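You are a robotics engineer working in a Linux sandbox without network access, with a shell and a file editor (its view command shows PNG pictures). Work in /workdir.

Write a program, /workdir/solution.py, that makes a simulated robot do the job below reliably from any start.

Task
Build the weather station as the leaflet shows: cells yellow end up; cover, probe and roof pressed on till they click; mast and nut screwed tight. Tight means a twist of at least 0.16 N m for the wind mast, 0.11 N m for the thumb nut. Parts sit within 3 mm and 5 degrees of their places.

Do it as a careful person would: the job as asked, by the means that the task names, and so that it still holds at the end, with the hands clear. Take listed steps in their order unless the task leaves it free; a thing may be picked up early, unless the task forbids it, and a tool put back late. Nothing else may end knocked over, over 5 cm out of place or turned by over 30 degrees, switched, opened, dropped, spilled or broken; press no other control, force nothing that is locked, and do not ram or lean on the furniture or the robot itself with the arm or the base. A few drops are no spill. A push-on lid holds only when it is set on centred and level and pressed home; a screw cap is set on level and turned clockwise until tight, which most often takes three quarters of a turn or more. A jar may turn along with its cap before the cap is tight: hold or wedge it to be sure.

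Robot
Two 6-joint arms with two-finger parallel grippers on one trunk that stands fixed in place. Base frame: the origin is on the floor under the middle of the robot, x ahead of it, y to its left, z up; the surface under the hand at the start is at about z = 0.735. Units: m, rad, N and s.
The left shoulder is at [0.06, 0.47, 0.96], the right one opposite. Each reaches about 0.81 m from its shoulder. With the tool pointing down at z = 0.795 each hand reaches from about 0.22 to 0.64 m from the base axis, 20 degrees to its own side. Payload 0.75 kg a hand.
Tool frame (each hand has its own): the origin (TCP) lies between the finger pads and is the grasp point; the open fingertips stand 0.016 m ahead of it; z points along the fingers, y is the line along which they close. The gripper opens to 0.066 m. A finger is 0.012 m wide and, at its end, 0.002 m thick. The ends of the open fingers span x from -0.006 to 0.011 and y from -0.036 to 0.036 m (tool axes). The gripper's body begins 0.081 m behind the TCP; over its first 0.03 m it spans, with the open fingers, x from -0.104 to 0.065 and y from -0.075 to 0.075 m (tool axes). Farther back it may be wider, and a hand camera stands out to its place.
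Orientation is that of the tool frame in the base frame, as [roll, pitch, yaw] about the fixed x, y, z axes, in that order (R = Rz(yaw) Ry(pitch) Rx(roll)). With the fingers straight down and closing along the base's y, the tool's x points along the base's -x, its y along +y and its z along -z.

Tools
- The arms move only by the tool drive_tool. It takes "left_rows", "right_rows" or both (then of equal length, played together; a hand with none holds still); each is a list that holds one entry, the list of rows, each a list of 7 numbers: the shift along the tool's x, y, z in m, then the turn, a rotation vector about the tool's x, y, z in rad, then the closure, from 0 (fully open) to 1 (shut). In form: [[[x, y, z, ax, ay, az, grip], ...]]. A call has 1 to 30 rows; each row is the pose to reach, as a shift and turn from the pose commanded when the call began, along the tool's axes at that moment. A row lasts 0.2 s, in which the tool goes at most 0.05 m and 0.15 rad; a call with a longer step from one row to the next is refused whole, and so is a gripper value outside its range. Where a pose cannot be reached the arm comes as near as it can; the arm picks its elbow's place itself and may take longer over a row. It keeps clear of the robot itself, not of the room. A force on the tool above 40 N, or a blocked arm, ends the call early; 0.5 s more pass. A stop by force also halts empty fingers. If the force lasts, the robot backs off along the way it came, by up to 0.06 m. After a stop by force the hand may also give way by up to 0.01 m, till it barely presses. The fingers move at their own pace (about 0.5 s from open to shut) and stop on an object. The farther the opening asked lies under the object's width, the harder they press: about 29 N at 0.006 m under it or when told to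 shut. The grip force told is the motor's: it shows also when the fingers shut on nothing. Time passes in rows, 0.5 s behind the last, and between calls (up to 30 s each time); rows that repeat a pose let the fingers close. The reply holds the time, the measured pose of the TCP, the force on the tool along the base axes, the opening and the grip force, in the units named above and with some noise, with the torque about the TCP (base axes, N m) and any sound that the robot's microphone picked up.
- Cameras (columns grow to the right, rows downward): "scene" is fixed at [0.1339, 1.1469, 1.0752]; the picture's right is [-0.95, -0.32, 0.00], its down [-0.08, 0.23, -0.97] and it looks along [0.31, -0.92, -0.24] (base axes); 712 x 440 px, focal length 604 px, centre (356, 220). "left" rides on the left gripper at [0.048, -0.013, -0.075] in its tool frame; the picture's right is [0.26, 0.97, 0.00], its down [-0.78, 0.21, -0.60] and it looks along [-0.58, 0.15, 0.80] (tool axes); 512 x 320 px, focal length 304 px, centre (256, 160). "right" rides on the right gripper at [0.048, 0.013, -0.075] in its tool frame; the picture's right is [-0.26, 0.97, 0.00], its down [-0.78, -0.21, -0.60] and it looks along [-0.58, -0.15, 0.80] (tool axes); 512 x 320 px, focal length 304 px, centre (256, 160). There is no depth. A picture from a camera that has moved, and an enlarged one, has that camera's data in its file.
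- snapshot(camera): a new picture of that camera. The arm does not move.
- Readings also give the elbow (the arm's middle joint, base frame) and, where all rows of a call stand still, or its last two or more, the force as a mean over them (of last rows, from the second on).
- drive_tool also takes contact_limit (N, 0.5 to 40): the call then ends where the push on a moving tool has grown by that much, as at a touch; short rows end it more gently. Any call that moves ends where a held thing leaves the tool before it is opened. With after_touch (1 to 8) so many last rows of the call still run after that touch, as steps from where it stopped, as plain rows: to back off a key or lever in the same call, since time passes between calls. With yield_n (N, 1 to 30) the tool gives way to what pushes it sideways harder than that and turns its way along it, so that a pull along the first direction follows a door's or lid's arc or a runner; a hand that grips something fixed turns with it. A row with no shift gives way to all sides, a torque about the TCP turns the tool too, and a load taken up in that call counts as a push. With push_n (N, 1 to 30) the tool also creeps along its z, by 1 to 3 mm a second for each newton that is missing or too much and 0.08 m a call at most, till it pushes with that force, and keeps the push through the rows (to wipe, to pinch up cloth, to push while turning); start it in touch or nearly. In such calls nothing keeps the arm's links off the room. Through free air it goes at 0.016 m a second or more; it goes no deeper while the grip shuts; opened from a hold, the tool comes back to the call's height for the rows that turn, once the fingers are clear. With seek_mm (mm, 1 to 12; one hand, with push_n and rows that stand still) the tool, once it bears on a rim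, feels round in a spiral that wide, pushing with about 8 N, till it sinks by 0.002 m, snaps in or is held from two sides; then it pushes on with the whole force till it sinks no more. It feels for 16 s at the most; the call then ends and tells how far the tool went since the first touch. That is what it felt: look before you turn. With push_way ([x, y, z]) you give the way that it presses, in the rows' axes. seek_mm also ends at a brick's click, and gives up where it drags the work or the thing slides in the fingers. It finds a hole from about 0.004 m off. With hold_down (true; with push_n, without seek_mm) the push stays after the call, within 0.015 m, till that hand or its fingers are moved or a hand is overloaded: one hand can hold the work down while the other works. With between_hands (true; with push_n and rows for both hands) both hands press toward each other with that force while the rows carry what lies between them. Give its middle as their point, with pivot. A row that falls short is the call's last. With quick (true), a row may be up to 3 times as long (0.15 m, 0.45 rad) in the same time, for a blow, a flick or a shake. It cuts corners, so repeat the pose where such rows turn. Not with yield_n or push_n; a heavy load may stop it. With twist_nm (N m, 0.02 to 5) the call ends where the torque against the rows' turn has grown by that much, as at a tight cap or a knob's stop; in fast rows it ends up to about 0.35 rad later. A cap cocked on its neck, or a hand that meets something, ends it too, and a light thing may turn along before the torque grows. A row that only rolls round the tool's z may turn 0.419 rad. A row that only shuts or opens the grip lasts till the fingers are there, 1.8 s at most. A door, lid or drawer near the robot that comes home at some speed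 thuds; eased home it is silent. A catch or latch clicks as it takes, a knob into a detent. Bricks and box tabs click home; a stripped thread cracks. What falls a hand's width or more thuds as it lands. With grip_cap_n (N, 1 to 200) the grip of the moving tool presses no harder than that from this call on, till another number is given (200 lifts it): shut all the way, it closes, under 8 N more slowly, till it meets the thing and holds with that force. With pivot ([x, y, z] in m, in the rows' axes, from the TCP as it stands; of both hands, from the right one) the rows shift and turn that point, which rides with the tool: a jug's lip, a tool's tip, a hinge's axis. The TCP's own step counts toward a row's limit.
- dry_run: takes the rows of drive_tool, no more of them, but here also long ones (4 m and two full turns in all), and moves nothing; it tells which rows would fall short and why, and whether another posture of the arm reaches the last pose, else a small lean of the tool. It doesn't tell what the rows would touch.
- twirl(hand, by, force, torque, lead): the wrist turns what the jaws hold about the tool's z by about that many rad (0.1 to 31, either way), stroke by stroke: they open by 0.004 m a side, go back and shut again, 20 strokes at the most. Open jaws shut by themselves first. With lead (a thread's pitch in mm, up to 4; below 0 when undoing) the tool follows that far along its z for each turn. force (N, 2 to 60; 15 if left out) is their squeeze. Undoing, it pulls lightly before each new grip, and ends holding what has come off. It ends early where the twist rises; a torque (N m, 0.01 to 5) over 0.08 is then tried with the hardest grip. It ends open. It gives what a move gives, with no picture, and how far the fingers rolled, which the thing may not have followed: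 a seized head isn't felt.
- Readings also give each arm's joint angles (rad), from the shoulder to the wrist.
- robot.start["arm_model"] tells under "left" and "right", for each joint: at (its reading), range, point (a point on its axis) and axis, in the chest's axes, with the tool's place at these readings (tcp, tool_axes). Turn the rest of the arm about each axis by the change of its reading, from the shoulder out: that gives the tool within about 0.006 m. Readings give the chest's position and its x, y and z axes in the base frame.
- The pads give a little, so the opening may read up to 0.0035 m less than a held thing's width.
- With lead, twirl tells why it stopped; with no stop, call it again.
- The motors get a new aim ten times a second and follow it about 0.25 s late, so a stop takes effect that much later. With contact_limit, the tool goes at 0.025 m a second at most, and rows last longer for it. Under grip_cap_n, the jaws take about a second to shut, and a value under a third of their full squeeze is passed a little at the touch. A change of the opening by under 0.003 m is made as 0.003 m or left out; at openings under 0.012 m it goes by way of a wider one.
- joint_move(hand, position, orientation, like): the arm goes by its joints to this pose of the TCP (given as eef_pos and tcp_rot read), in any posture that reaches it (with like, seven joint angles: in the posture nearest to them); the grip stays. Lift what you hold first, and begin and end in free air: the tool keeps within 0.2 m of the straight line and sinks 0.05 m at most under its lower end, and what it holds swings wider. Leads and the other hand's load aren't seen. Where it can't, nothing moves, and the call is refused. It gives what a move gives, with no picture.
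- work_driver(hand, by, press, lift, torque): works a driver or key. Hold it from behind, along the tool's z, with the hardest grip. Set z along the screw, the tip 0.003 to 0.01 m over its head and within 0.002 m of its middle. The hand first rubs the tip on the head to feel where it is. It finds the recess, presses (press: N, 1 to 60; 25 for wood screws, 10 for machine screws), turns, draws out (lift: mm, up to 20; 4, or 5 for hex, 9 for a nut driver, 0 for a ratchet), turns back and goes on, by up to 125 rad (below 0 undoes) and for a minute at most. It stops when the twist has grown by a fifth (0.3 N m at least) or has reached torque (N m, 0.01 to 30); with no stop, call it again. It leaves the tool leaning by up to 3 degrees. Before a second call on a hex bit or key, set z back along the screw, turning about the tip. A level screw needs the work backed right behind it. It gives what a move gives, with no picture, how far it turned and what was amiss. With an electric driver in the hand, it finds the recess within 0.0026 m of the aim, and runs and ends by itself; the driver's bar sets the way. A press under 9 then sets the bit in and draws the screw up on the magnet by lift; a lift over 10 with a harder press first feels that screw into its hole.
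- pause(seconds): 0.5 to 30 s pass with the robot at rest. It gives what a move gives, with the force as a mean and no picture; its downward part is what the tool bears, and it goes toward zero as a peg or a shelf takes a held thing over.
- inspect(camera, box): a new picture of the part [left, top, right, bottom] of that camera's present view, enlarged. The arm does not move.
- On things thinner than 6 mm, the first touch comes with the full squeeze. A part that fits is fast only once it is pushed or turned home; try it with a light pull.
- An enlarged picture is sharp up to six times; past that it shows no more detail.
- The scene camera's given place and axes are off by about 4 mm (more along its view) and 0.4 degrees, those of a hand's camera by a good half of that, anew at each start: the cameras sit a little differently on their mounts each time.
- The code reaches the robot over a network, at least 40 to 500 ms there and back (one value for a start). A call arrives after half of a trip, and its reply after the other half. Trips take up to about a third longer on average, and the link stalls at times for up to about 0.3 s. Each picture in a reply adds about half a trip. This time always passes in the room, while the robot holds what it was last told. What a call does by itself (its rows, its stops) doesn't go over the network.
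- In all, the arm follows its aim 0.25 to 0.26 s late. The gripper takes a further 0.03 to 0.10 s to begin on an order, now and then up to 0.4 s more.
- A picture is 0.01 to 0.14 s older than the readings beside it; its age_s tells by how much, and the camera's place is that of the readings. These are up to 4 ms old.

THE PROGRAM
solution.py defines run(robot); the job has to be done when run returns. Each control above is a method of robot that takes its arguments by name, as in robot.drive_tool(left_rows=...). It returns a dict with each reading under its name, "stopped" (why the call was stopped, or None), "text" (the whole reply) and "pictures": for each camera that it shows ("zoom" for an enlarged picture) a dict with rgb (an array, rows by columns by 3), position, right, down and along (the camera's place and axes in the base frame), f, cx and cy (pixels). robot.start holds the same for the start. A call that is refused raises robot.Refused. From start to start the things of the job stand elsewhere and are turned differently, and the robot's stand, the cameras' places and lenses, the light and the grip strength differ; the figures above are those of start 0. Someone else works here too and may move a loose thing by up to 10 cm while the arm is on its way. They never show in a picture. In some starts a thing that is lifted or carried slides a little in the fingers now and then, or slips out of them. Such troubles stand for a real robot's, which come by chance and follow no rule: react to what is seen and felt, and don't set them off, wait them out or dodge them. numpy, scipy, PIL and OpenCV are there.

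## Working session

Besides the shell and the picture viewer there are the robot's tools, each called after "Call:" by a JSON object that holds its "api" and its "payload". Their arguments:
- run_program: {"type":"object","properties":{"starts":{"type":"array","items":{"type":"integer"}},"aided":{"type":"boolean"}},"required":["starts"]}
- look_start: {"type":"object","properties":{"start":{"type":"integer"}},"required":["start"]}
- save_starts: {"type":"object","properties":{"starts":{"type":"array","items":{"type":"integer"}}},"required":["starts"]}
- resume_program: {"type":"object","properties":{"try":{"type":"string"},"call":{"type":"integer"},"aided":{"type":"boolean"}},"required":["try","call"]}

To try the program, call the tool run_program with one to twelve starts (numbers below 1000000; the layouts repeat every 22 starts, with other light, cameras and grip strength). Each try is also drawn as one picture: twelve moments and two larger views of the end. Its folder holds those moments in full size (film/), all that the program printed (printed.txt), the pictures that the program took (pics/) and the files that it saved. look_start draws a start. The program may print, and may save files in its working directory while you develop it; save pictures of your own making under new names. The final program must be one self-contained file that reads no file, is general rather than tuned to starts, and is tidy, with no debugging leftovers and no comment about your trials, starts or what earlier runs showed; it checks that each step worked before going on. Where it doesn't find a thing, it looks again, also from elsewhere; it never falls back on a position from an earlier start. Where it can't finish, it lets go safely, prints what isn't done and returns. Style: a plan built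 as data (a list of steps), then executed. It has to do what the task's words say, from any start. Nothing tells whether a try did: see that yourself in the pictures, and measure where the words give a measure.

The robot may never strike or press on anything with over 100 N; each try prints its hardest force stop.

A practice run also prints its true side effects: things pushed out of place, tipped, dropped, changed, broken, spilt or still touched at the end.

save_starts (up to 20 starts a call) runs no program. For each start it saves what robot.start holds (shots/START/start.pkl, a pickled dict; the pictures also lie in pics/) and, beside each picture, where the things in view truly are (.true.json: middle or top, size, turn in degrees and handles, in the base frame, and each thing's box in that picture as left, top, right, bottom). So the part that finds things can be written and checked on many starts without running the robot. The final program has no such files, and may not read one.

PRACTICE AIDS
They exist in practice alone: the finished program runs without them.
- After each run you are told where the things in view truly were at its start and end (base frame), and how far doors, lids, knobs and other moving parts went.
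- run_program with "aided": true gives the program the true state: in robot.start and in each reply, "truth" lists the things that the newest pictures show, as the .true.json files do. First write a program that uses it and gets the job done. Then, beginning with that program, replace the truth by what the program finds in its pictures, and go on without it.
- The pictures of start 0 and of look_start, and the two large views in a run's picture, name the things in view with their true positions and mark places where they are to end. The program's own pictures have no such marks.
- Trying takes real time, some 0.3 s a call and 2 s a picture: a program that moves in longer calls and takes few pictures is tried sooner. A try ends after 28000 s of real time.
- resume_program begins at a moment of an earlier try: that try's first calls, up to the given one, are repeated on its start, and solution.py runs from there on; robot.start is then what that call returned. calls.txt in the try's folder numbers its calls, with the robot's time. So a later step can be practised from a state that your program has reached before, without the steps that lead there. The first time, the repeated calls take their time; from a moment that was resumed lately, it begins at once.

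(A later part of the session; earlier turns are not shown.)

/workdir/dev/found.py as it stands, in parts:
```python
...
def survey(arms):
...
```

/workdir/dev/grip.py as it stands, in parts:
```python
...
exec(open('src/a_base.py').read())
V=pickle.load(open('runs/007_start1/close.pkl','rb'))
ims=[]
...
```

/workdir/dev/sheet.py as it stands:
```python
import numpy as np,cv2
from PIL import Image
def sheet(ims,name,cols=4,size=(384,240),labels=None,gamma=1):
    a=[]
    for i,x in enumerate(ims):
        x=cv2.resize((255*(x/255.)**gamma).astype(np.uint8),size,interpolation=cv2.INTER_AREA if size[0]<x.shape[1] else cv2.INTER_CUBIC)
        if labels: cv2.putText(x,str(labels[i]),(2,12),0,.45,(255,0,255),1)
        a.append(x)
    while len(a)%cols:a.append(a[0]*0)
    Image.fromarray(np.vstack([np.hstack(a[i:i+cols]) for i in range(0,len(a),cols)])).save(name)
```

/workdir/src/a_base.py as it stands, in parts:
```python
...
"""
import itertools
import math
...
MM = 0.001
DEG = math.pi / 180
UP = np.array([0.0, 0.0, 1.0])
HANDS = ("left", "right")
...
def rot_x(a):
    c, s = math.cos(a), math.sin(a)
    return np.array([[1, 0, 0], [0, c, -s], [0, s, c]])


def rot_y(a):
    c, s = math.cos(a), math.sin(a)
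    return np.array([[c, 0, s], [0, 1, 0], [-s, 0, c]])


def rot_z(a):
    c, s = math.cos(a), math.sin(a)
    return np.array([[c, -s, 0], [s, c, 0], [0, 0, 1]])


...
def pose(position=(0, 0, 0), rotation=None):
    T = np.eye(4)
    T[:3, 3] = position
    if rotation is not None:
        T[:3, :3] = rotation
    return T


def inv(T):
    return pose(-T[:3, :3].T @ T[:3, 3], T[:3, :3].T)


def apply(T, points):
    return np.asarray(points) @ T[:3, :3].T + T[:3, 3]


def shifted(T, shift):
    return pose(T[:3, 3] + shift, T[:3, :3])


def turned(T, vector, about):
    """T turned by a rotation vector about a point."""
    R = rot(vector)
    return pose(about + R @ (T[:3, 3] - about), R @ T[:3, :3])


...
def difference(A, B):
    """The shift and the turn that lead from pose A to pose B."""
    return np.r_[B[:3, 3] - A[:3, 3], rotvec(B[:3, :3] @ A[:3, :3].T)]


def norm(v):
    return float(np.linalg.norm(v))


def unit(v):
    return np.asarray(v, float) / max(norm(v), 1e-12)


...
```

Call:
{"api": "run_program", "payload": {"starts": [0,2,7,11,14,16,18], "aided": true}}

```text
start 0: the program ran to its end; ended at 104 s after 83 calls; force stops 0; side effects: none; picture: runs/008_start0/film.png
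truly, at the start (base frame, m): penlight cell middle [0.611, 0.104, 0.769], turned 56.0 degrees; penlight cell middle [0.583, 0.55, 0.769], turned -136.0 degrees; shield louvre middle [0.386, 0.139, 0.75], turned 74.0 degrees; shield louvre middle [0.378, 0.513, 0.748], turned 134.0 degrees; shield louvre middle [0.437, 0.35, 0.75], turned -40.0 degrees; shield louvre middle [0.49, 0.538, 0.75], turned -93.0 degrees; rain tube middle [0.448, 0.035, 0.779], turned -173.0 degrees; rain funnel middle [0.408, -0.314, 0.751], turned 87.0 degrees; cup rotor middle [0.675, -0.259, 0.759], turned 128.0 degrees; spacer ring middle [0.54, -0.285, 0.745], turned -169.0 degrees; wind vane middle [0.645, -0.026, 0.764], turned -90.0 degrees; cell cover middle [0.548, 0.616, 0.754], turned -40.0 degrees; temperature probe middle [0.63, 0.365, 0.786], turned -90.0 degrees; shield roof middle [0.557, 0.361, 0.753], turned 121.0 degrees; wind mast middle [0.54, -0.075, 0.834], turned -90.0 degrees; thumb nut middle [0.396, -0.06, 0.752], turned 40.0 degrees
truly, at the end (base frame, m): penlight cell middle [0.611, 0.104, 0.769], turned 56.0 degrees; penlight cell middle [0.583, 0.55, 0.769], turned -136.0 degrees; shield louvre middle [0.386, 0.139, 0.75], turned 74.0 degrees; shield louvre middle [0.378, 0.513, 0.748], turned 134.0 degrees; shield louvre middle [0.437, 0.35, 0.75], turned -40.0 degrees; shield louvre middle [0.49, 0.538, 0.75], turned -93.0 degrees; rain tube middle [0.448, 0.035, 0.779], turned -173.0 degrees; rain funnel middle [0.408, -0.314, 0.751], turned 87.0 degrees; cup rotor middle [0.675, -0.259, 0.759], turned 128.0 degrees; spacer ring middle [0.54, -0.285, 0.745], turned -169.0 degrees; wind vane middle [0.645, -0.026, 0.764], turned -90.0 degrees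; cell cover middle [0.548, 0.616, 0.754], turned -40.0 degrees; temperature probe middle [0.63, 0.365, 0.786], turned -90.0 degrees; shield roof middle [0.557, 0.361, 0.753], turned 121.0 degrees; wind mast middle [0.54, -0.075, 0.834], turned -90.0 degrees; thumb nut middle [0.396, -0.06, 0.752], turned 40.0 degrees
566

start 2: the program ran to its end; ended at 120 s after 83 calls; force stops 0; side effects: none; picture: runs/008_start2/film.png
truly, at the start (base frame, m): penlight cell middle [0.688, 0.356, 0.769], turned -11.0 degrees; penlight cell middle [0.526, 0.564, 0.76], turned 20.0 degrees; shield louvre middle [0.436, 0.295, 0.75], turned -105.0 degrees; shield louvre middle [0.393, 0.416, 0.75], turned -166.0 degrees; shield louvre middle [0.435, 0.192, 0.75], turned -101.0 degrees; shield louvre middle [0.395, 0.113, 0.75], turned -8.0 degrees; rain tube middle [0.413, 0.005, 0.779], turned -129.0 degrees; rain funnel middle [0.474, -0.16, 0.76], turned -101.0 degrees; cup rotor middle [0.649, -0.34, 0.752], turned 10.0 degrees; spacer ring middle [0.49, -0.365, 0.739], turned 108.0 degrees; wind vane middle [0.615, -0.229, 0.764], turned -10.0 degrees; cell cover middle [0.582, 0.314, 0.758], turned 98.0 degrees; temperature probe middle [0.63, 0.315, 0.786], turned -90.0 degrees; shield roof middle [0.665, 0.54, 0.751], turned -112.0 degrees; wind mast middle [0.54, -0.125, 0.834], turned -90.0 degrees; thumb nut middle [0.51, -0.29, 0.752], turned 70.0 degrees
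truly, at the end (base frame, m): penlight cell middle [0.688, 0.356, 0.769], turned -11.0 degrees; penlight cell middle [0.526, 0.564, 0.76], turned 20.0 degrees; shield louvre middle [0.436, 0.295, 0.75], turned -105.0 degrees; shield louvre middle [0.393, 0.416, 0.75], turned -166.0 degrees; shield louvre middle [0.435, 0.192, 0.75], turned -101.0 degrees; shield louvre middle [0.395, 0.113, 0.75], turned -8.0 degrees; rain tube middle [0.413, 0.005, 0.779], turned -129.0 degrees; rain funnel middle [0.474, -0.16, 0.76], turned -101.0 degrees; cup rotor middle [0.649, -0.34, 0.752], turned 10.0 degrees; spacer ring middle [0.49, -0.365, 0.739], turned 108.0 degrees; wind vane middle [0.615, -0.229, 0.764], turned -10.0 degrees; cell cover middle [0.582, 0.314, 0.758], turned 98.0 degrees; temperature probe middle [0.63, 0.315, 0.786], turned -90.0 degrees; shield roof middle [0.665, 0.54, 0.751], turned -112.0 degrees; wind mast middle [0.54, -0.125, 0.834], turned -90.0 degrees; thumb nut middle [0.51, -0.29, 0.752], turned 70.0 degrees
710

start 7: the program ran to its end; ended at 105 s after 83 calls; force stops 0; side effects: none; picture: runs/008_start7/film.png
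truly, at the start (base frame, m): penlight cell middle [0.451, 0.255, 0.769], turned 147.0 degrees; penlight cell middle [0.574, 0.383, 0.769], turned 103.0 degrees; shield louvre middle [0.432, 0.312, 0.75], turned 6.0 degrees; shield louvre middle [0.378, 0.412, 0.748], turned 115.0 degrees; shield louvre middle [0.438, 0.075, 0.75], turned -63.0 degrees; shield louvre middle [0.556, 0.294, 0.75], turned -152.0 degrees; rain tube middle [0.394, -0.178, 0.779], turned -122.0 degrees; rain funnel middle [0.494, -0.408, 0.751], turned 12.0 degrees; cup rotor middle [0.692, -0.405, 0.752], turned -114.0 degrees; spacer ring middle [0.444, -0.247, 0.748], turned 144.0 degrees; wind vane middle [0.645, -0.126, 0.764], turned -90.0 degrees; cell cover middle [0.574, 0.488, 0.757], turned -176.0 degrees; temperature probe middle [0.63, 0.265, 0.786], turned -90.0 degrees; shield roof middle [0.659, 0.458, 0.753], turned 135.0 degrees; wind mast middle [0.54, -0.175, 0.834], turned -90.0 degrees; thumb nut middle [0.57, -0.224, 0.752], turned 141.0 degrees
truly, at the end (base frame, m): penlight cell middle [0.451, 0.255, 0.769], turned 147.0 degrees; penlight cell middle [0.574, 0.383, 0.769], turned 103.0 degrees; shield louvre middle [0.432, 0.312, 0.75], turned 6.0 degrees; shield louvre middle [0.378, 0.412, 0.748], turned 115.0 degrees; shield louvre middle [0.438, 0.075, 0.75], turned -63.0 degrees; shield louvre middle [0.556, 0.294, 0.75], turned -152.0 degrees; rain tube middle [0.394, -0.178, 0.779], turned -122.0 degrees; rain funnel middle [0.494, -0.408, 0.751], turned 12.0 degrees; cup rotor middle [0.692, -0.405, 0.752], turned -114.0 degrees; spacer ring middle [0.444, -0.247, 0.748], turned 144.0 degrees; wind vane middle [0.645, -0.126, 0.764], turned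 -90.0 degrees; cell cover middle [0.574, 0.488, 0.757], turned -176.0 degrees; temperature probe middle [0.63, 0.265, 0.786], turned -90.0 degrees; shield roof middle [0.659, 0.458, 0.753], turned 135.0 degrees; wind mast middle [0.54, -0.175, 0.834], turned -90.0 degrees; thumb nut middle [0.57, -0.224, 0.752], turned 141.0 degrees
658

start 11: the program ran to its end; ended at 112 s after 83 calls; force stops 0; side effects: none; picture: runs/008_start11/film.png
truly, at the start (base frame, m): penlight cell middle [0.432, 0.306, 0.76], turned 115.0 degrees; penlight cell middle [0.632, 0.331, 0.769], turned 140.0 degrees; shield louvre middle [0.451, 0.132, 0.75], turned -104.0 degrees; shield louvre middle [0.394, 0.391, 0.741], turned 12.0 degrees; shield louvre middle [0.518, 0.446, 0.75], turned 124.0 degrees; shield louvre middle [0.584, 0.254, 0.75], turned -24.0 degrees; rain tube middle [0.493, -0.117, 0.779], turned 79.0 degrees; rain funnel middle [0.541, -0.417, 0.753], turned -15.0 degrees; cup rotor middle [0.665, -0.347, 0.759], turned 174.0 degrees; spacer ring middle [0.576, -0.241, 0.748], turned -15.0 degrees; wind vane middle [0.699, -0.192, 0.764], turned 66.0 degrees; cell cover middle [0.73, 0.42, 0.758], turned 139.0 degrees; temperature probe middle [0.68, 0.265, 0.786], turned -90.0 degrees; shield roof middle [0.622, 0.497, 0.75], turned -140.0 degrees; wind mast middle [0.59, -0.175, 0.834], turned -90.0 degrees; thumb nut middle [0.486, -0.24, 0.752], turned 91.0 degrees
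truly, at the end (base frame, m): penlight cell middle [0.432, 0.306, 0.76], turned 115.0 degrees; penlight cell middle [0.632, 0.331, 0.769], turned 140.0 degrees; shield louvre middle [0.451, 0.132, 0.75], turned -104.0 degrees; shield louvre middle [0.394, 0.391, 0.741], turned 12.0 degrees; shield louvre middle [0.518, 0.446, 0.75], turned 124.0 degrees; shield louvre middle [0.584, 0.254, 0.75], turned -24.0 degrees; rain tube middle [0.493, -0.117, 0.779], turned 79.0 degrees; rain funnel middle [0.541, -0.417, 0.753], turned -15.0 degrees; cup rotor middle [0.665, -0.347, 0.759], turned 174.0 degrees; spacer ring middle [0.576, -0.241, 0.748], turned -15.0 degrees; wind vane middle [0.699, -0.192, 0.764], turned 66.0 degrees; cell cover middle [0.73, 0.42, 0.758], turned 139.0 degrees; temperature probe middle [0.68, 0.265, 0.786], turned -90.0 degrees; shield roof middle [0.622, 0.497, 0.75], turned -140.0 degrees; wind mast middle [0.59, -0.175, 0.834], turned -90.0 degrees; thumb nut middle [0.486, -0.24, 0.752], turned 91.0 degrees
740

start 14: the program ran to its end; ended at 115 s after 83 calls; force stops 0; side effects: none; picture: runs/008_start14/film.png
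truly, at the start (base frame, m): penlight cell middle [0.357, 0.191, 0.742], turned 90.0 degrees; penlight cell middle [0.569, 0.26, 0.769], turned -165.0 degrees; shield louvre middle [0.404, -0.103, 0.75], turned -93.0 degrees; shield louvre middle [0.323, 0.267, 0.741], turned -68.0 degrees; shield louvre middle [0.584, 0.324, 0.75], turned 129.0 degrees; shield louvre middle [0.578, 0.417, 0.741], turned -179.0 degrees; rain tube middle [0.428, -0.229, 0.779], turned 134.0 degrees; rain funnel middle [0.429, -0.296, 0.76], turned 10.0 degrees; cup rotor middle [0.618, -0.442, 0.759], turned 45.0 degrees; spacer ring middle [0.483, -0.393, 0.748], turned -156.0 degrees; wind vane middle [0.645, -0.226, 0.764], turned -90.0 degrees; cell cover middle [0.701, 0.26, 0.756], turned 96.0 degrees; temperature probe middle [0.63, 0.165, 0.786], turned -90.0 degrees; shield roof middle [0.453, 0.194, 0.753], turned 156.0 degrees; wind mast middle [0.54, -0.275, 0.834], turned -90.0 degrees; thumb nut middle [0.455, -0.472, 0.752], turned 157.0 degrees
truly, at the end (base frame, m): penlight cell middle [0.357, 0.191, 0.742], turned 90.0 degrees; penlight cell middle [0.569, 0.26, 0.769], turned -165.0 degrees; shield louvre middle [0.404, -0.103, 0.75], turned -93.0 degrees; shield louvre middle [0.323, 0.267, 0.741], turned -68.0 degrees; shield louvre middle [0.584, 0.324, 0.75], turned 129.0 degrees; shield louvre middle [0.578, 0.417, 0.741], turned -179.0 degrees; rain tube middle [0.428, -0.229, 0.779], turned 134.0 degrees; rain funnel middle [0.429, -0.296, 0.76], turned 10.0 degrees; cup rotor middle [0.618, -0.442, 0.759], turned 45.0 degrees; spacer ring middle [0.483, -0.393, 0.748], turned -156.0 degrees; wind vane middle [0.645, -0.226, 0.764], turned -90.0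 degrees; cell cover middle [0.701, 0.26, 0.756], turned 96.0 degrees; temperature probe middle [0.63, 0.165, 0.786], turned -90.0 degrees; shield roof middle [0.453, 0.194, 0.753], turned 156.0 degrees; wind mast middle [0.54, -0.275, 0.834], turned -90.0 degrees; thumb nut middle [0.455, -0.472, 0.752], turned 157.0 degrees
731

start 16: the program ran to its end; ended at 127 s after 83 calls; force stops 0; side effects: none; picture: runs/008_start16/film.png
truly, at the start (base frame, m): penlight cell middle [0.529, 0.261, 0.769], turned 137.0 degrees; penlight cell middle [0.538, 0.357, 0.769], turned 121.0 degrees; shield louvre middle [0.626, 0.334, 0.75], turned -175.0 degrees; shield louvre middle [0.478, 0.336, 0.75], turned -82.0 degrees; shield louvre middle [0.498, -0.007, 0.75], turned 18.0 degrees; shield louvre middle [0.629, 0.235, 0.75], turned -175.0 degrees; rain tube middle [0.461, 0.096, 0.779], turned 95.0 degrees; rain funnel middle [0.456, -0.115, 0.76], turned -63.0 degrees; cup rotor middle [0.745, -0.42, 0.759], turned -56.0 degrees; spacer ring middle [0.507, -0.334, 0.748], turned 69.0 degrees; wind vane middle [0.695, -0.176, 0.764], turned -90.0 degrees; cell cover middle [0.738, 0.453, 0.754], turned 72.0 degrees; temperature probe middle [0.68, 0.215, 0.786], turned -90.0 degrees; shield roof middle [0.627, 0.455, 0.749], turned 12.0 degrees; wind mast middle [0.59, -0.225, 0.834], turned -90.0 degrees; thumb nut middle [0.465, -0.407, 0.752], turned 135.0 degrees
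truly, at the end (base frame, m): penlight cell middle [0.529, 0.261, 0.769], turned 137.0 degrees; penlight cell middle [0.538, 0.357, 0.769], turned 121.0 degrees; shield louvre middle [0.626, 0.334, 0.75], turned -175.0 degrees; shield louvre middle [0.478, 0.336, 0.75], turned -82.0 degrees; shield louvre middle [0.498, -0.007, 0.75], turned 18.0 degrees; shield louvre middle [0.629, 0.235, 0.75], turned -175.0 degrees; rain tube middle [0.461, 0.096, 0.779], turned 95.0 degrees; rain funnel middle [0.456, -0.115, 0.76], turned -63.0 degrees; cup rotor middle [0.745, -0.42, 0.759], turned -56.0 degrees; spacer ring middle [0.507, -0.334, 0.748], turned 69.0 degrees; wind vane middle [0.695, -0.176, 0.764], turned -90.0 degrees; cell cover middle [0.738, 0.453, 0.754], turned 72.0 degrees; temperature probe middle [0.68, 0.215, 0.786], turned -90.0 degrees; shield roof middle [0.627, 0.455, 0.749], turned 12.0 degrees; wind mast middle [0.59, -0.225, 0.834], turned -90.0 degrees; thumb nut middle [0.465, -0.407, 0.752], turned 135.0 degrees
626

start 18: the program ran to its end; ended at 119 s after 83 calls; force stops 0; side effects: none; picture: runs/008_start18/film.png
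truly, at the start (base frame, m): penlight cell middle [0.392, 0.2, 0.769], turned -52.0 degrees; penlight cell middle [0.657, 0.507, 0.742], turned -180.0 degrees; shield louvre middle [0.493, 0.354, 0.75], turned 2.0 degrees; shield louvre middle [0.284, 0.359, 0.741], turned 32.0 degrees; shield louvre middle [0.435, 0.116, 0.75], turned 173.0 degrees; shield louvre middle [0.579, 0.348, 0.75], turned -101.0 degrees; rain tube middle [0.354, -0.019, 0.752], turned 85.0 degrees; rain funnel middle [0.445, -0.25, 0.76], turned -90.0 degrees; cup rotor middle [0.67, -0.326, 0.759], turned -122.0 degrees; spacer ring middle [0.59, -0.21, 0.748], turned 18.0 degrees; wind vane middle [0.645, -0.126, 0.764], turned -90.0 degrees; cell cover middle [0.555, 0.274, 0.758], turned -88.0 degrees; temperature probe middle [0.63, 0.265, 0.786], turned -90.0 degrees; shield roof middle [0.487, 0.484, 0.753], turned 30.0 degrees; wind mast middle [0.54, -0.175, 0.834], turned -90.0 degrees; thumb nut middle [0.517, -0.415, 0.743], turned 9.0 degrees
truly, at the end (base frame, m): penlight cell middle [0.392, 0.2, 0.769], turned -52.0 degrees; penlight cell middle [0.657, 0.507, 0.742], turned -180.0 degrees; shield louvre middle [0.493, 0.354, 0.75], turned 2.0 degrees; shield louvre middle [0.284, 0.359, 0.741], turned 32.0 degrees; shield louvre middle [0.435, 0.116, 0.75], turned 173.0 degrees; shield louvre middle [0.579, 0.348, 0.75], turned -101.0 degrees; rain tube middle [0.354, -0.019, 0.752], turned 85.0 degrees; rain funnel middle [0.445, -0.25, 0.76], turned -90.0 degrees; cup rotor middle [0.67, -0.326, 0.759], turned -122.0 degrees; spacer ring middle [0.59, -0.21, 0.748], turned 18.0 degrees; wind vane middle [0.645, -0.126, 0.764], turned -90.0 degrees; cell cover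 middle [0.555, 0.274, 0.758], turned -88.0 degrees; temperature probe middle [0.63, 0.265, 0.786], turned -90.0 degrees; shield roof middle [0.487, 0.484, 0.753], turned 30.0 degrees; wind mast middle [0.54, -0.175, 0.834], turned -90.0 degrees; thumb nut middle [0.517, -0.415, 0.743], turned 9.0 degrees
701
```

```bash
df -h /workdir | tail -1; du -sh /workdir/runs
```

```text
/dev/vda        252G  2.1G   80G   3% /
700M	/workdir/runs
```

```bash
cd /workdir
cat > dev/col.py <<'E'
import sys;sys.path.insert(0,'dev')
from sheet import *
import pickle,json
exec(open('src/a_base.py').read())
np.set_printoptions(suppress=True,precision=2,linewidth=170)
ims=[]
for s in (0,2,7,11,14,16,18):
    V=pickle.load(open(f'runs/008_start{s}/survey.pkl','rb'));c=pickle.load(open(f'runs/008_start{s}/cal.pkl','rb'))
    th={t['name']:np.array(t['centre']) for t in c['truth']};b=th['wind mast']*[1,1,0]+[0,.225,0]
    pts=dict(mat=b+[-.06,0,.744],table=b+[-.24,-.05,.735],base=b+[.03,.07,.77],louv=th['shield louvre']+[.015,0,.005],roof=th['shield roof']+[0,0,.009],tube=th['rain tube'],probe=th['temperature probe']+[0,0,.025],fun=th['rain funnel']+[0.015,0,.01],cell=th['penlight cell']+[0,0,.018])
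    for h in HANDS:
        W=[v for v in V if v['hand']==h];m=np.percentile([v['rgb'].max(2) for v in W],80,axis=0)<95
        o=[]
        for n,p in pts.items():
            cs=[]
            for v in W:
                q=apply(inv(v['T']),p);u=(q[:2]/q[2]*v['f']+v['centre']).astype(int)
                if 1<u[0]<510 and 1<u[1]<318 and not m[u[1],u[0]]: cs.append(v['rgb'][u[1],u[0]])
            if len(cs)>2:o.append(n+' %d,%d,%d'%tuple(np.median(cs,0)))
        print(s,h[0],' | '.join(o))
        ims.append(W[12]['rgb'])
sheet(ims[:12],'pics/a.png',4)
E
python3 dev/col.py
```

```text
0 l mat 119,84,55 | table 198,176,138 | base 104,111,116 | louv 220,224,218 | roof 59,101,160 | tube 138,145,144 | probe 172,57,36 | cell 192,160,58
0 r mat 139,100,65 | table 236,205,157 | tube 177,182,178 | fun 37,37,37
2 l mat 138,101,69 | table 230,203,157 | base 133,124,123 | louv 245,241,234 | roof 132,151,176 | tube 170,180,183 | probe 182,114,82 | cell 209,179,134
2 r mat 125,90,60 | table 200,172,128 | base 102,103,106 | louv 201,197,190 | tube 174,185,187 | probe 136,85,58 | fun 12,12,12
7 l mat 122,85,56 | base 112,113,114 | louv 147,132,118 | roof 90,117,172 | tube 153,164,157 | probe 201,101,68 | cell 120,83,52
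7 r mat 121,88,57 | table 205,172,119 | base 110,110,108 | tube 159,156,146 | fun 25,23,21
11 l mat 150,100,65 | table 253,245,201 | base 130,129,129 | louv 231,215,203 | roof 79,114,172 | tube 156,160,155 | probe 206,70,50 | cell 218,170,88
11 r mat 130,85,57 | table 238,201,150 | base 87,77,73 | louv 188,174,165 | tube 207,206,201 | probe 75,66,61 | fun 68,60,57
14 l mat 133,94,61 | table 210,188,157 | base 108,115,122 | louv 95,96,94 | roof 61,102,167 | probe 177,60,38 | cell 179,142,41
14 r mat 108,78,52 | table 154,136,101 | base 76,84,92 | louv 186,191,192 | roof 45,80,137 | tube 115,123,129 | probe 139,59,40 | fun 18,19,20 | cell 161,142,98
16 l mat 94,69,50 | table 218,195,162 | base 91,97,104 | louv 237,236,232 | roof 81,126,190 | tube 171,194,202 | probe 174,66,52 | fun 17,17,18 | cell 220,184,88
16 r mat 101,73,52 | table 210,183,145 | base 78,79,84 | louv 219,211,208 | tube 162,170,175 | fun 22,22,23
18 l mat 153,103,65 | table 255,225,173 | base 140,141,144 | louv 244,233,221 | roof 76,124,192 | tube 214,229,229 | probe 240,84,58 | fun 24,22,23 | cell 233,198,147
18 r mat 150,103,64 | table 238,206,150 | base 136,137,139 | tube 198,211,207 | fun 30,29,29
```

View /workdir/pics/a.png

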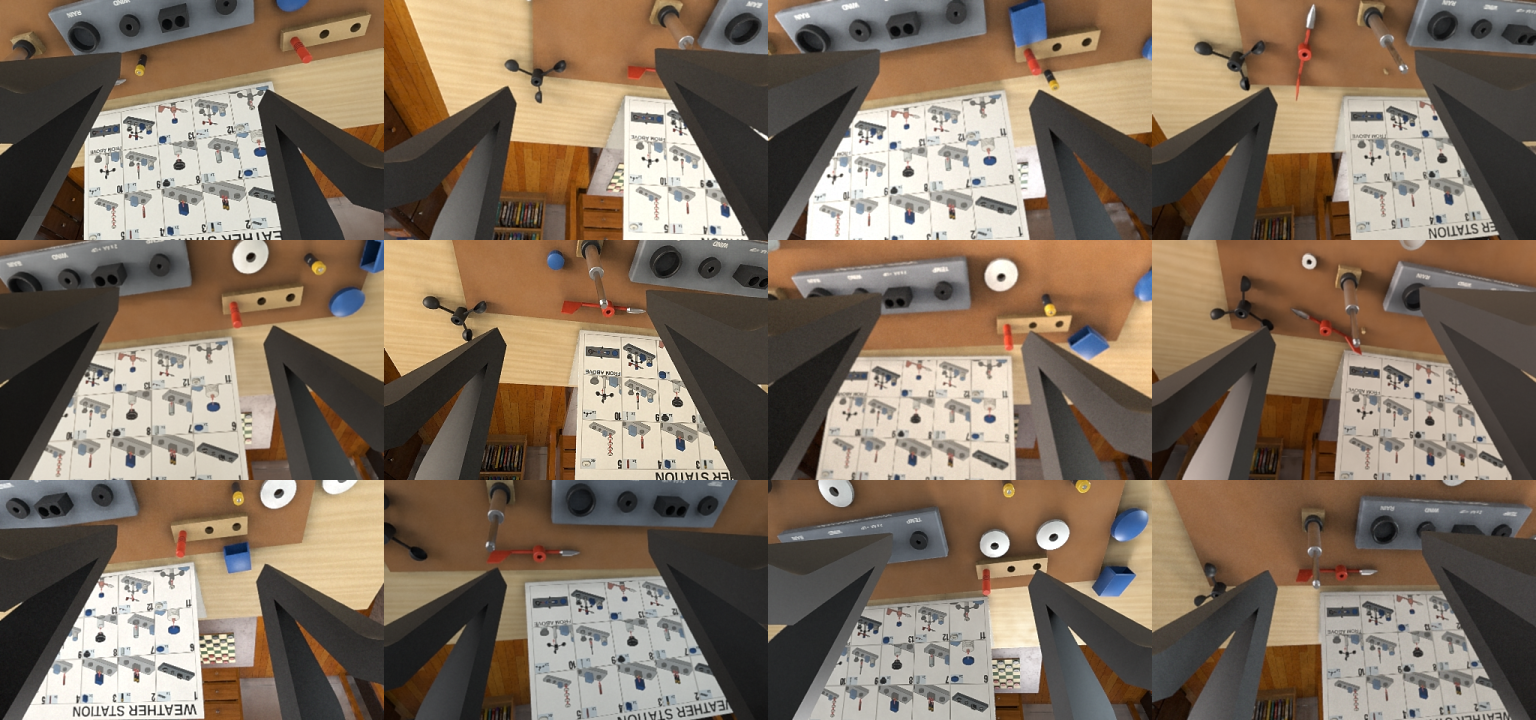

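```bash
cd /workdir; cat > src/b_shapes.py <<'E'


# -------------------------------------------------------------------- shapes

class Piece:
    """A convex solid, or (with `facing`) a flat mark seen from that side only."""

    def __init__(self, points, colour, facing=None):
        self.points, self.colour, self.facing = np.asarray(points, float), colour, facing
        self.middle = (self.points.min(0) + self.points.max(0)) / 2
        self.radius = np.linalg.norm(self.points - self.middle, axis=1).max()
        if facing is None:
            self.hull = ConvexHull(self.points)
            self.planes = np.unique(np.round(self.hull.equations, 6), axis=0)

    def entry(self, origin, rays):
        """How far along each ray the solid begins; infinite where the ray misses it."""
        slope = rays @ self.planes[:, :3].T
        slope[np.abs(slope) < 1e-12] = 1e-12
        depth = -(self.planes[:, :3] @ origin + self.planes[:, 3]) / slope
        near, far = np.where(slope < 0, depth, 0).max(1), np.where(slope > 0, depth, np.inf).min(1)
        return np.where(near < far, near, np.inf)

    def skin(self, spacing):
        """Points spread over the surface."""
        points = []
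        for a, b, c in self.points[self.hull.simplices]:
            n, m = (math.ceil(norm(side) / spacing) + 1 for side in (b - a, c - a))
            u, v = np.meshgrid(np.linspace(0, 1, n), np.linspace(0, 1, m))
            inside = u + v <= 1 + 1e-9
            points.append(a + np.outer(u[inside], b - a) + np.outer(v[inside], c - a))
        points = np.vstack(points)
        return points[np.unique(np.round(points / spacing), axis=0, return_index=True)[1]]


def circle(radius, z, sides=40):
    a = np.linspace(0, 2 * math.pi, sides, endpoint=False)
    return np.c_[radius * np.cos(a), radius * np.sin(a), np.full(sides, z)]


def lathe(colour, *profile, at=(0, 0, 0), axes=np.eye(3), sides=40):
    """A turned piece from (radius, height) pairs; all in mm."""
    return Piece((np.vstack([circle(r, z, sides) for r, z in profile]) @ axes.T + at) * MM, colour)


def block(colour, xs, ys, zs, axes=np.eye(3)):
    return Piece(np.array(list(itertools.product(xs, ys, zs))) @ axes.T * MM, colour)


def hole(radius, z, at=(0, 0, 0), facing=1):
    return Piece((circle(radius, z, 24) + at) * MM, "shade", facing * UP)


class Shape:
    def __init__(self, *pieces):
        self.pieces = pieces
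        self.solids = [p for p in pieces if p.facing is None]
        self.points = np.vstack([p.points for p in self.solids])
        self.middle = (self.points.min(0) + self.points.max(0)) / 2
        self.radius = np.linalg.norm(self.points - self.middle, axis=1).max()
        self.height = self.points[:, 2].max()

    @functools.cached_property
    def skin(self):
        spacing = 2.5 * MM if self.radius < 0.2 else 8 * MM
        return np.vstack([p.skin(spacing) for p in self.solids])


@dataclass(eq=False)
class Thing:
    kind: str
    T: np.ndarray
    done: bool = False

    @property
    def shape(self):
        return SHAPES[self.kind]

    @property
    def middle(self):
        return apply(self.T, self.shape.middle)
E
sed -i 's/^import itertools/import functools\nimport itertools/' src/a_base.py
cat > src/d_fit.py <<'E'


# ------------------------------------------------------- pictures and fitting

def sigmoid(x):
    return 0.5 + 0.5 * np.tanh(0.5 * x)


def likeness(rgb, colour):
    """How much balanced pixels look like a colour of the kit, from 0 to 1."""
    r, g, b = np.moveaxis(np.log(rgb + 6.0), -1, 0)
    light, warm = np.log(rgb.mean(-1) + 6.0), r - b
    if colour == "blue":
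        return sigmoid((-warm - 0.35) / 0.09)
    if colour == "red":
        return sigmoid((r - g - 0.60) / 0.07)
    if colour == "yellow":
        return sigmoid((g - b - 0.58) / 0.07) * sigmoid((0.42 - (r - g)) / 0.05)
    if colour == "mat":
        return sigmoid((r - g - 0.23) / 0.02) * sigmoid((0.5 - (r - g)) / 0.04) * sigmoid((warm - 0.5) / 0.05)
    if colour == "black":
        return sigmoid((math.log(68) - light) / 0.16) * sigmoid((0.5 - warm) / 0.1)
    if colour == "shade":
        return sigmoid((math.log(70) - light) / 0.7)
    plain = sigmoid((0.21 - warm) / 0.05) * sigmoid((warm + 0.4) / 0.06)
    if colour == "white":
        return plain * sigmoid((light - math.log(115)) / 0.2)
    return plain * sigmoid((light - math.log(66)) / 0.16)


class View:
    """A picture with its camera's pose, and the mask of what no hand hides."""

    def __init__(self, rgb, f, centre, T, arm=None, q=None):
        self.rgb, self.f, self.centre, self.T = np.asarray(rgb), f, np.asarray(centre, float), T
        self.arm, self.q = arm, q
        self.size = np.array(self.rgb.shape[1::-1])
        self.free = np.ones(self.rgb.shape[:2], bool)
        self.gain = np.ones(3, np.float32)

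    def project(self, points):
        local = (np.asarray(points) - self.T[:3, 3]) @ self.T[:3, :3]
        return local[..., :2] / np.maximum(local[..., 2:], 0.004) * self.f + self.centre

    def rays(self, pixels):
        return np.c_[(pixels - self.centre) / self.f, np.ones(len(pixels))] @ self.T[:3, :3].T

    def depth(self, points):
        return (np.asarray(points) - self.T[:3, 3]) @ self.T[:3, 2]

    def shows(self, pixels):
        """Whether pixels lie in the picture, clear of the hands."""
        inside = ((pixels >= 1) & (pixels < self.size - 1)).all(-1)
        u, v = np.moveaxis(np.clip(pixels, 0, self.size - 1).astype(int), -1, 0)
        return inside & self.free[v, u]

    def colours(self, pixels):
        """The balanced colours at a two-dimensional array of pixels."""
        return cv2.remap(self.rgb, (pixels - 0.5).astype(np.float32), None, cv2.INTER_LINEAR,
                         borderMode=cv2.BORDER_REPLICATE) * self.gain

    def cover(self, point_sets, grow=0):
        """The mask of the pixels that these convex point sets cover."""
        mask = np.zeros(self.free.shape, np.uint8)
        for points in point_sets:
            if self.depth(points).max() > 0.01:
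                corners = np.clip(self.project(points) - 0.5, -30000, 30000) * 16
                cv2.fillConvexPoly(mask, cv2.convexHull(corners.astype(np.int32)), 1, shift=4)
        if grow:
            return cv2.distanceTransform(1 - mask, cv2.DIST_L2, 3) <= grow
        return mask > 0


def in_line(view, thing, others):
    """The (piece, pose) pairs of other things that the view shows close to this thing."""
    eye, found = view.T[:3, 3], []
    sight = thing.middle - eye

    def close(middle, radius):
        offset = middle - eye
        angle = math.acos(max(-1.0, min(1.0, unit(offset) @ unit(sight))))
        return angle < 1.1 * (radius / norm(offset) + thing.shape.radius / norm(sight))

    for other in others:
        if other is not thing and close(other.middle, other.shape.radius):
            found += [(p, other.T) for p in other.shape.solids if close(apply(other.T, p.middle), p.radius)]
    return found


def outline(view, thing, around, count=90):
    """Points on the thing's visible contours: places, outward normals, piece numbers."""
    eye, shape, found = view.T[:3, 3], thing.shape, []
    spacing = max(2.0, 6 * shape.radius * view.f / view.depth(thing.middle) / count)
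    for number, piece in enumerate(shape.pieces):
        points = apply(thing.T, piece.points)
        if piece.facing is not None and unit(eye - points[0]) @ thing.T[:3, :3] @ piece.facing < 0.3:
            continue
        pixels = view.project(points)
        first = cv2.convexHull(pixels.astype(np.float32), returnPoints=False)[:, 0]
        second = np.roll(first, -1)
        sides = pixels[second] - pixels[first]
        lengths = np.linalg.norm(sides, axis=1) + 1e-9
        ends = np.cumsum(lengths)
        along = np.arange(spacing / 2, ends[-1], spacing)
        k = np.searchsorted(ends, along)
        share = (1 - (ends[k] - along) / lengths[k])[:, None]
        found.append(np.c_[points[first[k]] * (1 - share) + points[second[k]] * share,
                           sides[k][:, ::-1] * [1, -1] / lengths[k, None], np.full(len(k), number)])
    found = np.vstack(found)
    found = found[view.shows(view.project(found[:, :3]))]
    places, normals, numbers = found[:, :3], found[:, 3:5], found[:, 5].astype(int)
    colours = np.array([p.colour for p in shape.pieces])[numbers]
    depth = view.depth(places)
    rays = view.rays(view.project(places) + normals * np.maximum(1.0, 0.3 * MM * view.f / depth)[:, None])
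    visible = np.ones(len(places), bool)
    for piece, T in [(p, thing.T) for p in shape.solids] + around:
        entry = piece.entry((eye - T[:3, 3]) @ T[:3, :3], rays @ T[:3, :3])
        visible &= (entry > depth - 1.5 * MM) & ~(np.isfinite(entry) & (colours == piece.colour))
    return places[visible], normals[visible], numbers[visible]


def find_edges(view, pixels, normals, colours, reach):
    """Searches along each normal for the edge of that colour: offsets in pixels, and weights."""
    step, side = max(0.5, reach / 12), 4
    count = math.ceil(reach / step) + side + 1
    offsets = np.arange(-count, count + 1) * step
    line = pixels[:, None] + offsets[None, :, None] * normals[:, None]
    across = normals[:, None, ::-1] * [1, -1] * step
    rgb = sum(view.colours(line + k * across) for k in (-1.5, 0, 1.5)) / 3
    level = np.sqrt(rgb + 8.0)
    level = np.concatenate([level, 1.5 * (level[..., :1] - level[..., 2:])], -1)
    slope = np.linalg.norm(ndimage.gaussian_filter1d(level, 1.0, axis=1, order=1), axis=2)
    fitting = np.full(slope.shape, 0.6)
    for colour in set(colours) - {"steel"}:
        like = likeness(rgb[colours == colour], colour)
        window = ndimage.uniform_filter1d(like, 3, axis=1)
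        drop = np.roll(window, side - 1, 1) - np.roll(window, 1 - side, 1)
        fitting[colours == colour] = np.clip(drop * (6 if colour == "shade" else 1.6), 0, 1)
    peak = (slope >= np.roll(slope, 1, 1)) & (slope >= np.roll(slope, -1, 1)) & (np.abs(offsets) <= reach)
    clear = ndimage.minimum_filter1d(view.shows(line), 2 * side - 1, axis=1)
    strength = slope / (slope + 0.25) * fitting * peak * clear
    best = np.argmax(strength * np.exp(-0.5 * (offsets / reach) ** 2), 1).clip(1, len(offsets) - 2)
    rows = np.arange(len(best))
    a, b, c = (slope[rows, best + k] for k in (-1, 0, 1))
    fine = np.clip(0.5 * (a - c) / np.minimum(a - 2 * b + c, -1e-6), -0.5, 0.5)
    weight = strength[rows, best]
    return offsets[best] + fine * step, np.where(weight > 0.12, weight, 0.0)


def belief(thing, shift, turn, axes=np.eye(3)):
    """A prior for fit(): the present pose, with its spread along and about the given axes."""
    frame = np.kron(np.eye(2), axes)
    spread = np.r_[np.broadcast_to(shift, 3), np.broadcast_to(turn, 3)]
    return thing.T.copy(), frame @ np.diag(spread ** -2.0) @ frame.T


def fit(beliefs, views, scene=(), reaches=(3, 2, 1.2, 0.8), wobble=0.4 * MM):
    """Moves things until their contours lie on the pictures' edges.

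    `beliefs` maps each thing to its prior, `reaches` are the search widths in mm,
    and each picture may shift as a whole by about `wobble`.  Returns, for each
    thing, the share of its contour points that found an edge, and their number.
    """
    things = list(beliefs)
    scene = things + [t for t in scene if t not in beliefs]
    around = {(i, j): in_line(view, thing, scene) for i, thing in enumerate(things) for j, view in enumerate(views)}
    size, slips = 6 * len(things) + 2 * len(views), np.zeros((len(views), 2))
    for reach in np.array(reaches) * MM:
        terms = []
        for (i, j), pieces in around.items():
            thing, view = things[i], views[j]
            if view.depth(thing.middle) < 0.03:
                continue
            pieces = in_line(view, thing, scene) if len(things) > 1 else pieces
            places, normals, numbers = outline(view, thing, pieces)
            if len(places) < 4:
                continue
            scale = view.f / view.depth(thing.middle)
            pixels, wide = view.project(places), max(reach * scale, 1.6)
            colours = np.array([p.colour for p in thing.shape.pieces])[numbers]
            offsets, weights = find_edges(view, pixels + slips[j] * scale, normals, colours, wide)
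            back = np.c_[normals, -((pixels - view.centre) * normals).sum(1) / view.f] @ view.T[:3, :3].T
            back *= (view.f / view.depth(places))[:, None]
            J = np.zeros((len(places), size))
            J[:, 6 * i:6 * i + 6] = np.c_[back, np.cross(places - thing.middle, back)]
            J[:, size - 2 * len(views) + 2 * j:][:, :2] = normals * scale
            noise = math.hypot(0.3, 0.08 * MM * scale) * math.sqrt(max(1.0, len(places) / 12))
            terms.append((i, J, offsets, weights / noise ** 2, max(0.25 * wide, 0.6), scale))
        H0, g0 = np.zeros((size, size)), np.zeros(size)
        for i, thing in enumerate(things):
            T, stiffness = beliefs[thing]
            centre = pose(thing.shape.middle)
            H0[6 * i:6 * i + 6, 6 * i:6 * i + 6] = stiffness
            g0[6 * i:6 * i + 6] = stiffness @ difference(thing.T @ centre, T @ centre)
        rest = np.arange(6 * len(things), size)
        H0[rest, rest], g0[rest] = wobble ** -2, -slips.ravel() * wobble ** -2
        step = np.zeros(size)
        for soft in (4, 2, 1, 1, 1):
            H, g = H0.copy(), g0.copy()
            for _, J, offsets, weights, width, _ in terms:
                w = weights / (1 + ((offsets - J @ step) / (soft * width)) ** 2) ** 2
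                H, g = H + J.T * w @ J, g + J.T * w @ offsets
            step = np.linalg.solve(H, g)
        for i, thing in enumerate(things):
            thing.T = shifted(turned(thing.T, step[6 * i + 3:6 * i + 6], thing.middle), step[6 * i:6 * i + 3])
        slips += step[rest].reshape(-1, 2)
    support = {}
    for i, thing in enumerate(things):
        hits = [(weights > 0) & (np.abs(offsets - J @ step) < max(0.9, 0.45 * MM * scale))
                for k, J, offsets, weights, _, scale in terms if k == i]
        hits = np.concatenate(hits) if hits else np.zeros(1, bool)
        support[thing] = float(hits.mean()), int(hits.sum())
    return support
E
cat > dev/shapefit.py <<'E'
import sys;sys.path.insert(0,'dev')
from sheet import *
import pickle
from scipy.optimize import least_squares
for f in('a_base','b_shapes','d_fit'):exec(open(f'src/{f}.py').read())
np.set_printoptions(suppress=True,precision=2,linewidth=170)
def L(c,*x,**k): return lathe(c,*zip(x[::2],x[1::2]),**k)
def rotor(R,H,zc,rc,dc,ra,off):
    o=[L('black',R,0,R,H),hole(4.6,H)]
    for k in range(3):
        A=rot_z(k*120*DEG)
        o+=[block('black',(9,dc-rc+2),(-ra,ra),(zc-ra,zc+ra),A),lathe('black',*[(rc*math.cos(a),off+rc*math.sin(a)) for a in np.radians([0,20,40,60,78])],at=A@[dc,0,zc],axes=A@rot_x(SG*90*DEG),sides=20)]
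    return o
SG=1
def vane(R,H,zb,b,n0,n1,n2,rn,f0,f1,f2,f3,fz0,fz1,fz2):
    X=rot_y(90*DEG)
    return [L('red',R,0,R,H),hole(4.6,H),block('red',(f0,n0),(-b,b),(zb-b,zb+b)),lathe('steel',(b,n0),(rn,n0+4),(rn,n1),(.5,n2),at=(0,0,zb),axes=X,sides=16),
      Piece(np.array([(x,y,z) for x,z in((f0,fz0),(f0,fz1),(f1,fz2),(f2,fz2),(f3,fz0)) for y in(-1,1)])*MM,'red')]
def base(hx,hy,h,e,xt,rt,ht,xh,lx,ly,hh,xw,rw,hw,xr,rr,hr,d,r1,r2,r3):
    return [Piece(np.array([(x*(hx-k),y*(hy-k),z) for k,z in((0,0),(0,h-e),(e,h)) for x in(-1,1) for y in(-1,1)])*MM,'grey'),L('black',rt,h,rt,ht,at=(xt,0,0)),block('black',(xh-lx,xh+lx),(-ly,ly),(h,hh)),L('black',rw,h,rw,hw,at=(xw,0,0)),L('black',rr,h,rr,hr,at=(xr,0,0)),
      hole(r1,ht,(xt,0,0)),hole(r2,hh,(xh-d,0,0)),hole(r2,hh,(xh+d,0,0)),hole(r3,hw,(xw,0,0))]
M={'cell':(lambda r,a,b:[L('black',r,0,r,a),L('yellow',r,a,r,b)],[7,36,48.5]),
'louvre':(lambda r,a,r2,h,q:[L('white',r,0,r,a,r2,h),hole(q,h)],[26,8,9,13,7.7]),
'roof':(lambda r,a,b,c,h:[L('blue',r,0,r,a,20,b,11,c,2,h)],[26,11,15,18,19]),
'nut':(lambda r,a,r2,h:[L('blue',r,0,r,a,r2,h)],[13,14,11,16]),
'ring':(lambda r,h,q:[L('white',r,0,r,h),hole(q,h)],[11,8,4.5]),
'tube':(lambda r,h:[L('grey',r,0,r,h)],[17,70]),
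'funnel':(lambda r,a,r2,b,R,c,h:[L('black',r,0,r,a),L('black',r2,a,r2,b,R,c,R,h)],[13,9,17,13,26,23,32]),
'probe':(lambda r,a,r2,h:[L('red',r,15,r,a,r2,h)],[7,70,5.5,72]),
'mast':(lambda R,a,b,r,c,q,d,q2,h:[L('black',R,a,R,b),L('steel',r,b,r,c),L('steel',q,c,q,d,q2,h)],[14,10,24,9,98,4,168,2.8,170]),
'cover':(lambda a,b,h:[block('blue',(-a,a),(-b,b),(0,h))],[23.5,14,55]),
'rotor':(rotor,[10,30,15,12,48,2,0]),
'vane':(vane,[11,20,10,2.5,45,62,78,6,-50,-72,-84,-86,2,15,40]),
'base':(base,[150,42.5,24,2,-112,15,36,-38,21,11.5,60,38,15,36,112,21,41,9.5,4,7.7,4.5])}
SHAPES={k:Shape(*f(*x)) for k,(f,x) in M.items()}
run='runs/007_start1'
def load(n):
    o=[]
    for d in pickle.load(open(f'{run}/{n}.pkl','rb')):
        v=View(d['rgb'],d['f'],d['centre'],d['T']);v.tag=d['tag'];v.hand=d['hand'];o.append(v)
    return o
V=load('close');S=load('survey')
for h in HANDS:
    m=ndimage.binary_dilation(np.percentile([v.rgb.max(2) for v in S if v.hand==h],70,axis=0)<110,iterations=3)
    for v in V+S:
        if v.hand==h:
            k=303.8/v.f;v.free=cv2.warpAffine(m.astype(np.uint8),np.array([[k,0,256-v.centre[0]*k],[0,k,160-v.centre[1]*k]]),(512,320),flags=cv2.WARP_INVERSE_MAP)==0
V=[v for v in V if v.tag not in('grip','own')]
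truth=pickle.load(open(run+'/cal.pkl','rb'))['truth']
things=[]
for t in truth+[dict(name='base',centre=[.54,.1,.774],yaw=-90,tilt=0)]:
    k=t['name'].split()[-1].replace('spacer','ring');R=rot_z(t['yaw']*DEG)@rot_x(t['tilt']*DEG)
    if k=='vane': R=R@rot_z(math.pi)
    th=Thing(k,pose(np.array(t['centre'])+[0,.003,0]-R@(th0:=SHAPES[k].middle*[k=='vane',0,1]),R));th.truth=t;things.append(th)
    if k=='probe':th.T[2,3]=.75
    if k=='mast':th.T[2,3]=.749
def draw(v,ths):
    im=cv2.resize((255*(v.rgb/255.)**.6).astype(np.uint8),None,fx=1,fy=1)
    for th in ths:
        P,N,I=outline(v,th,in_line(v,th,things),300)
        for u in v.project(P): cv2.circle(im,(int(u[0]*16-8),int(u[1]*16-8)),8,(0,255,0),-1,shift=4)
    return im
ims=[]
for kind in sys.argv[1:]:
    f,x=M[kind];x=np.array(x,float);x0=x.copy();ths=[t for t in things if t.kind==kind]
    W={t:[v for v in V+S if v.shows(v.project(t.middle)) and v.depth(t.middle)>.05 and (v.f>320 or kind in('base','mast','vane','rotor')) or (kind=='base' and v.tag in('wind','temp','rain','holder'))or(kind=='mast' and v.tag in('foot','tip'))] for t in ths}
    if kind in('rotor','cover'):
        t=ths[0];best=[];T0=t.T
        for SG in(1,-1):
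          SHAPES[kind]=Shape(*f(*x))
          for a in range(0,120,30):
            t.T=turned(T0,[0,0,a*DEG],t.middle if kind=='cover' else T0[:3,3]);s=fit({t:belief(t,.01,(.02,.02,.3))},W[t],things,(8,6,4,2,1))[t];best.append((s[0],SG,a,t.T));t.T=T0
        _,SG,a,t.T=max(best,key=lambda b:b[0]);print(SG,a)
    for it,reach in enumerate((4,3,2,1.5,1,1,.8)):
        SHAPES[kind]=Shape(*f(*x));E=[]
        for t in ths:
            sup=fit({t:belief(t,.01,(.01,.01,.3))},W[t],things,(5,reach) if it==0 else (reach,))
            for v in W[t]:
                P,N,I=outline(v,t,in_line(v,t,things),200)
                if len(P)<5:continue
                sc=v.f/v.depth(t.middle);u=v.project(P);o,w=find_edges(v,u,N,np.array([p.colour for p in t.shape.pieces])[I],max(1.6,reach*MM*sc))
                E.append((t,v,(u+N*o[:,None])[w>0],I[w>0],sc))
        n=len(x);m=len(ths)
        def res(z):
            ps=f(*z[:n]);r=[(z[:n]-x0)*.15,z[n+3*m:]*2,z[n:n+3*m]*.1]
            for e,(t,v,u,I,sc) in enumerate(E):
                T=shifted(t.T,z[n+3*ths.index(t):][:3]*MM);uu=u+z[n+3*m+2*e:][:2]*MM*sc
                for i in np.unique(I):
                    px=v.project(apply(T,ps[i].points));h=px[cv2.convexHull(px.astype(np.float32),returnPoints=False)[:,0]];s=np.roll(h,-1,0)-h;nn=s[:,::-1]*[1,-1]/np.linalg.norm(s,axis=1)[:,None]
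                    r.append((uu[I==i]@nn.T-(h*nn).sum(1)).max(1)/math.hypot(.5,.15*MM*sc)*.3)
            return np.concatenate(r)
        z=np.r_[x,np.zeros(3*m+2*len(E))];r0=res(z);J=np.array([(res(z+d)-r0)/.02 for d in np.eye(len(z))*.02]).T;dz=z*0
        for _ in range(6):
            w=1/(1+((r0+J@dz)/(.3*max(1,reach*1.5)))**2);w[:len(z)]=1;dz=-np.linalg.solve(J.T*w@J,J.T*w@r0)
        x=x+dz[:n]
        for i,t in enumerate(ths):t.T=shifted(t.T,dz[n+3*i:][:3]*MM)
    SHAPES[kind]=Shape(*f(*x))
    print(kind,x,sup[t],[ (np.round(t.T[:3,3]*1e3-np.r_[t.truth['centre'][:2],0]*1e3,1)) for t in ths])
    ws=sorted(W[ths[0]],key=lambda v:-len(outline(v,ths[0],[],300)[0])*v.f)
    ims+=[draw(v,ths)[::-1,::-1] for v in ws[:3 if len(sys.argv)<5 else 1]]
sheet(ims,'pics/a.png',3,(512,320))
E
python3 dev/shapefit.py cell louvre roof nut ring tube funnel probe cover
```

```text
cell [ 7.03 34.67 47.4 ] (0.6, 147) [array([ -0.4,   0.3, 748.2]), array([ -0.7,   1. , 741.7])]
louvre [26.1   8.14  9.   13.09  7.51] (0.9585492227979274, 370) [array([  0.2,   0.5, 746.8]), array([ -0.7,   0.2, 737.8]), array([  0. ,   0.8, 749.5]), array([ -0.4,   0.7, 748.9])]
roof [26.09 11.02 14.48 18.   19.  ] (0.8366666666666667, 251) [array([ -0.7,   0.6, 749.2])]
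nut [12.58 14.22 11.   15.9 ] (0.7509433962264151, 199) [array([  1.4,   0.2, 737.4])]
ring [11.09  6.37  4.27] (0.9235955056179775, 411) [array([  0.4,   0.4, 749.1])]
tube [16.76 69.45] (0.726775956284153, 133) [array([ -0.4,   1. , 748.6])]
funnel [11.35  6.34 15.13 13.   24.43 20.69 32.06] (0.5394190871369294, 130) [array([  0.5,   0.5, 744.7])]
probe [ 6.76 75.1   6.01 75.96] (0.9655172413793104, 252) [array([ -0.2,   0.7, 750.8])]
1 0
cover [22.01 14.17 53.93] (0.5927835051546392, 115) [array([-17.9,  21.1, 765.4])]
```

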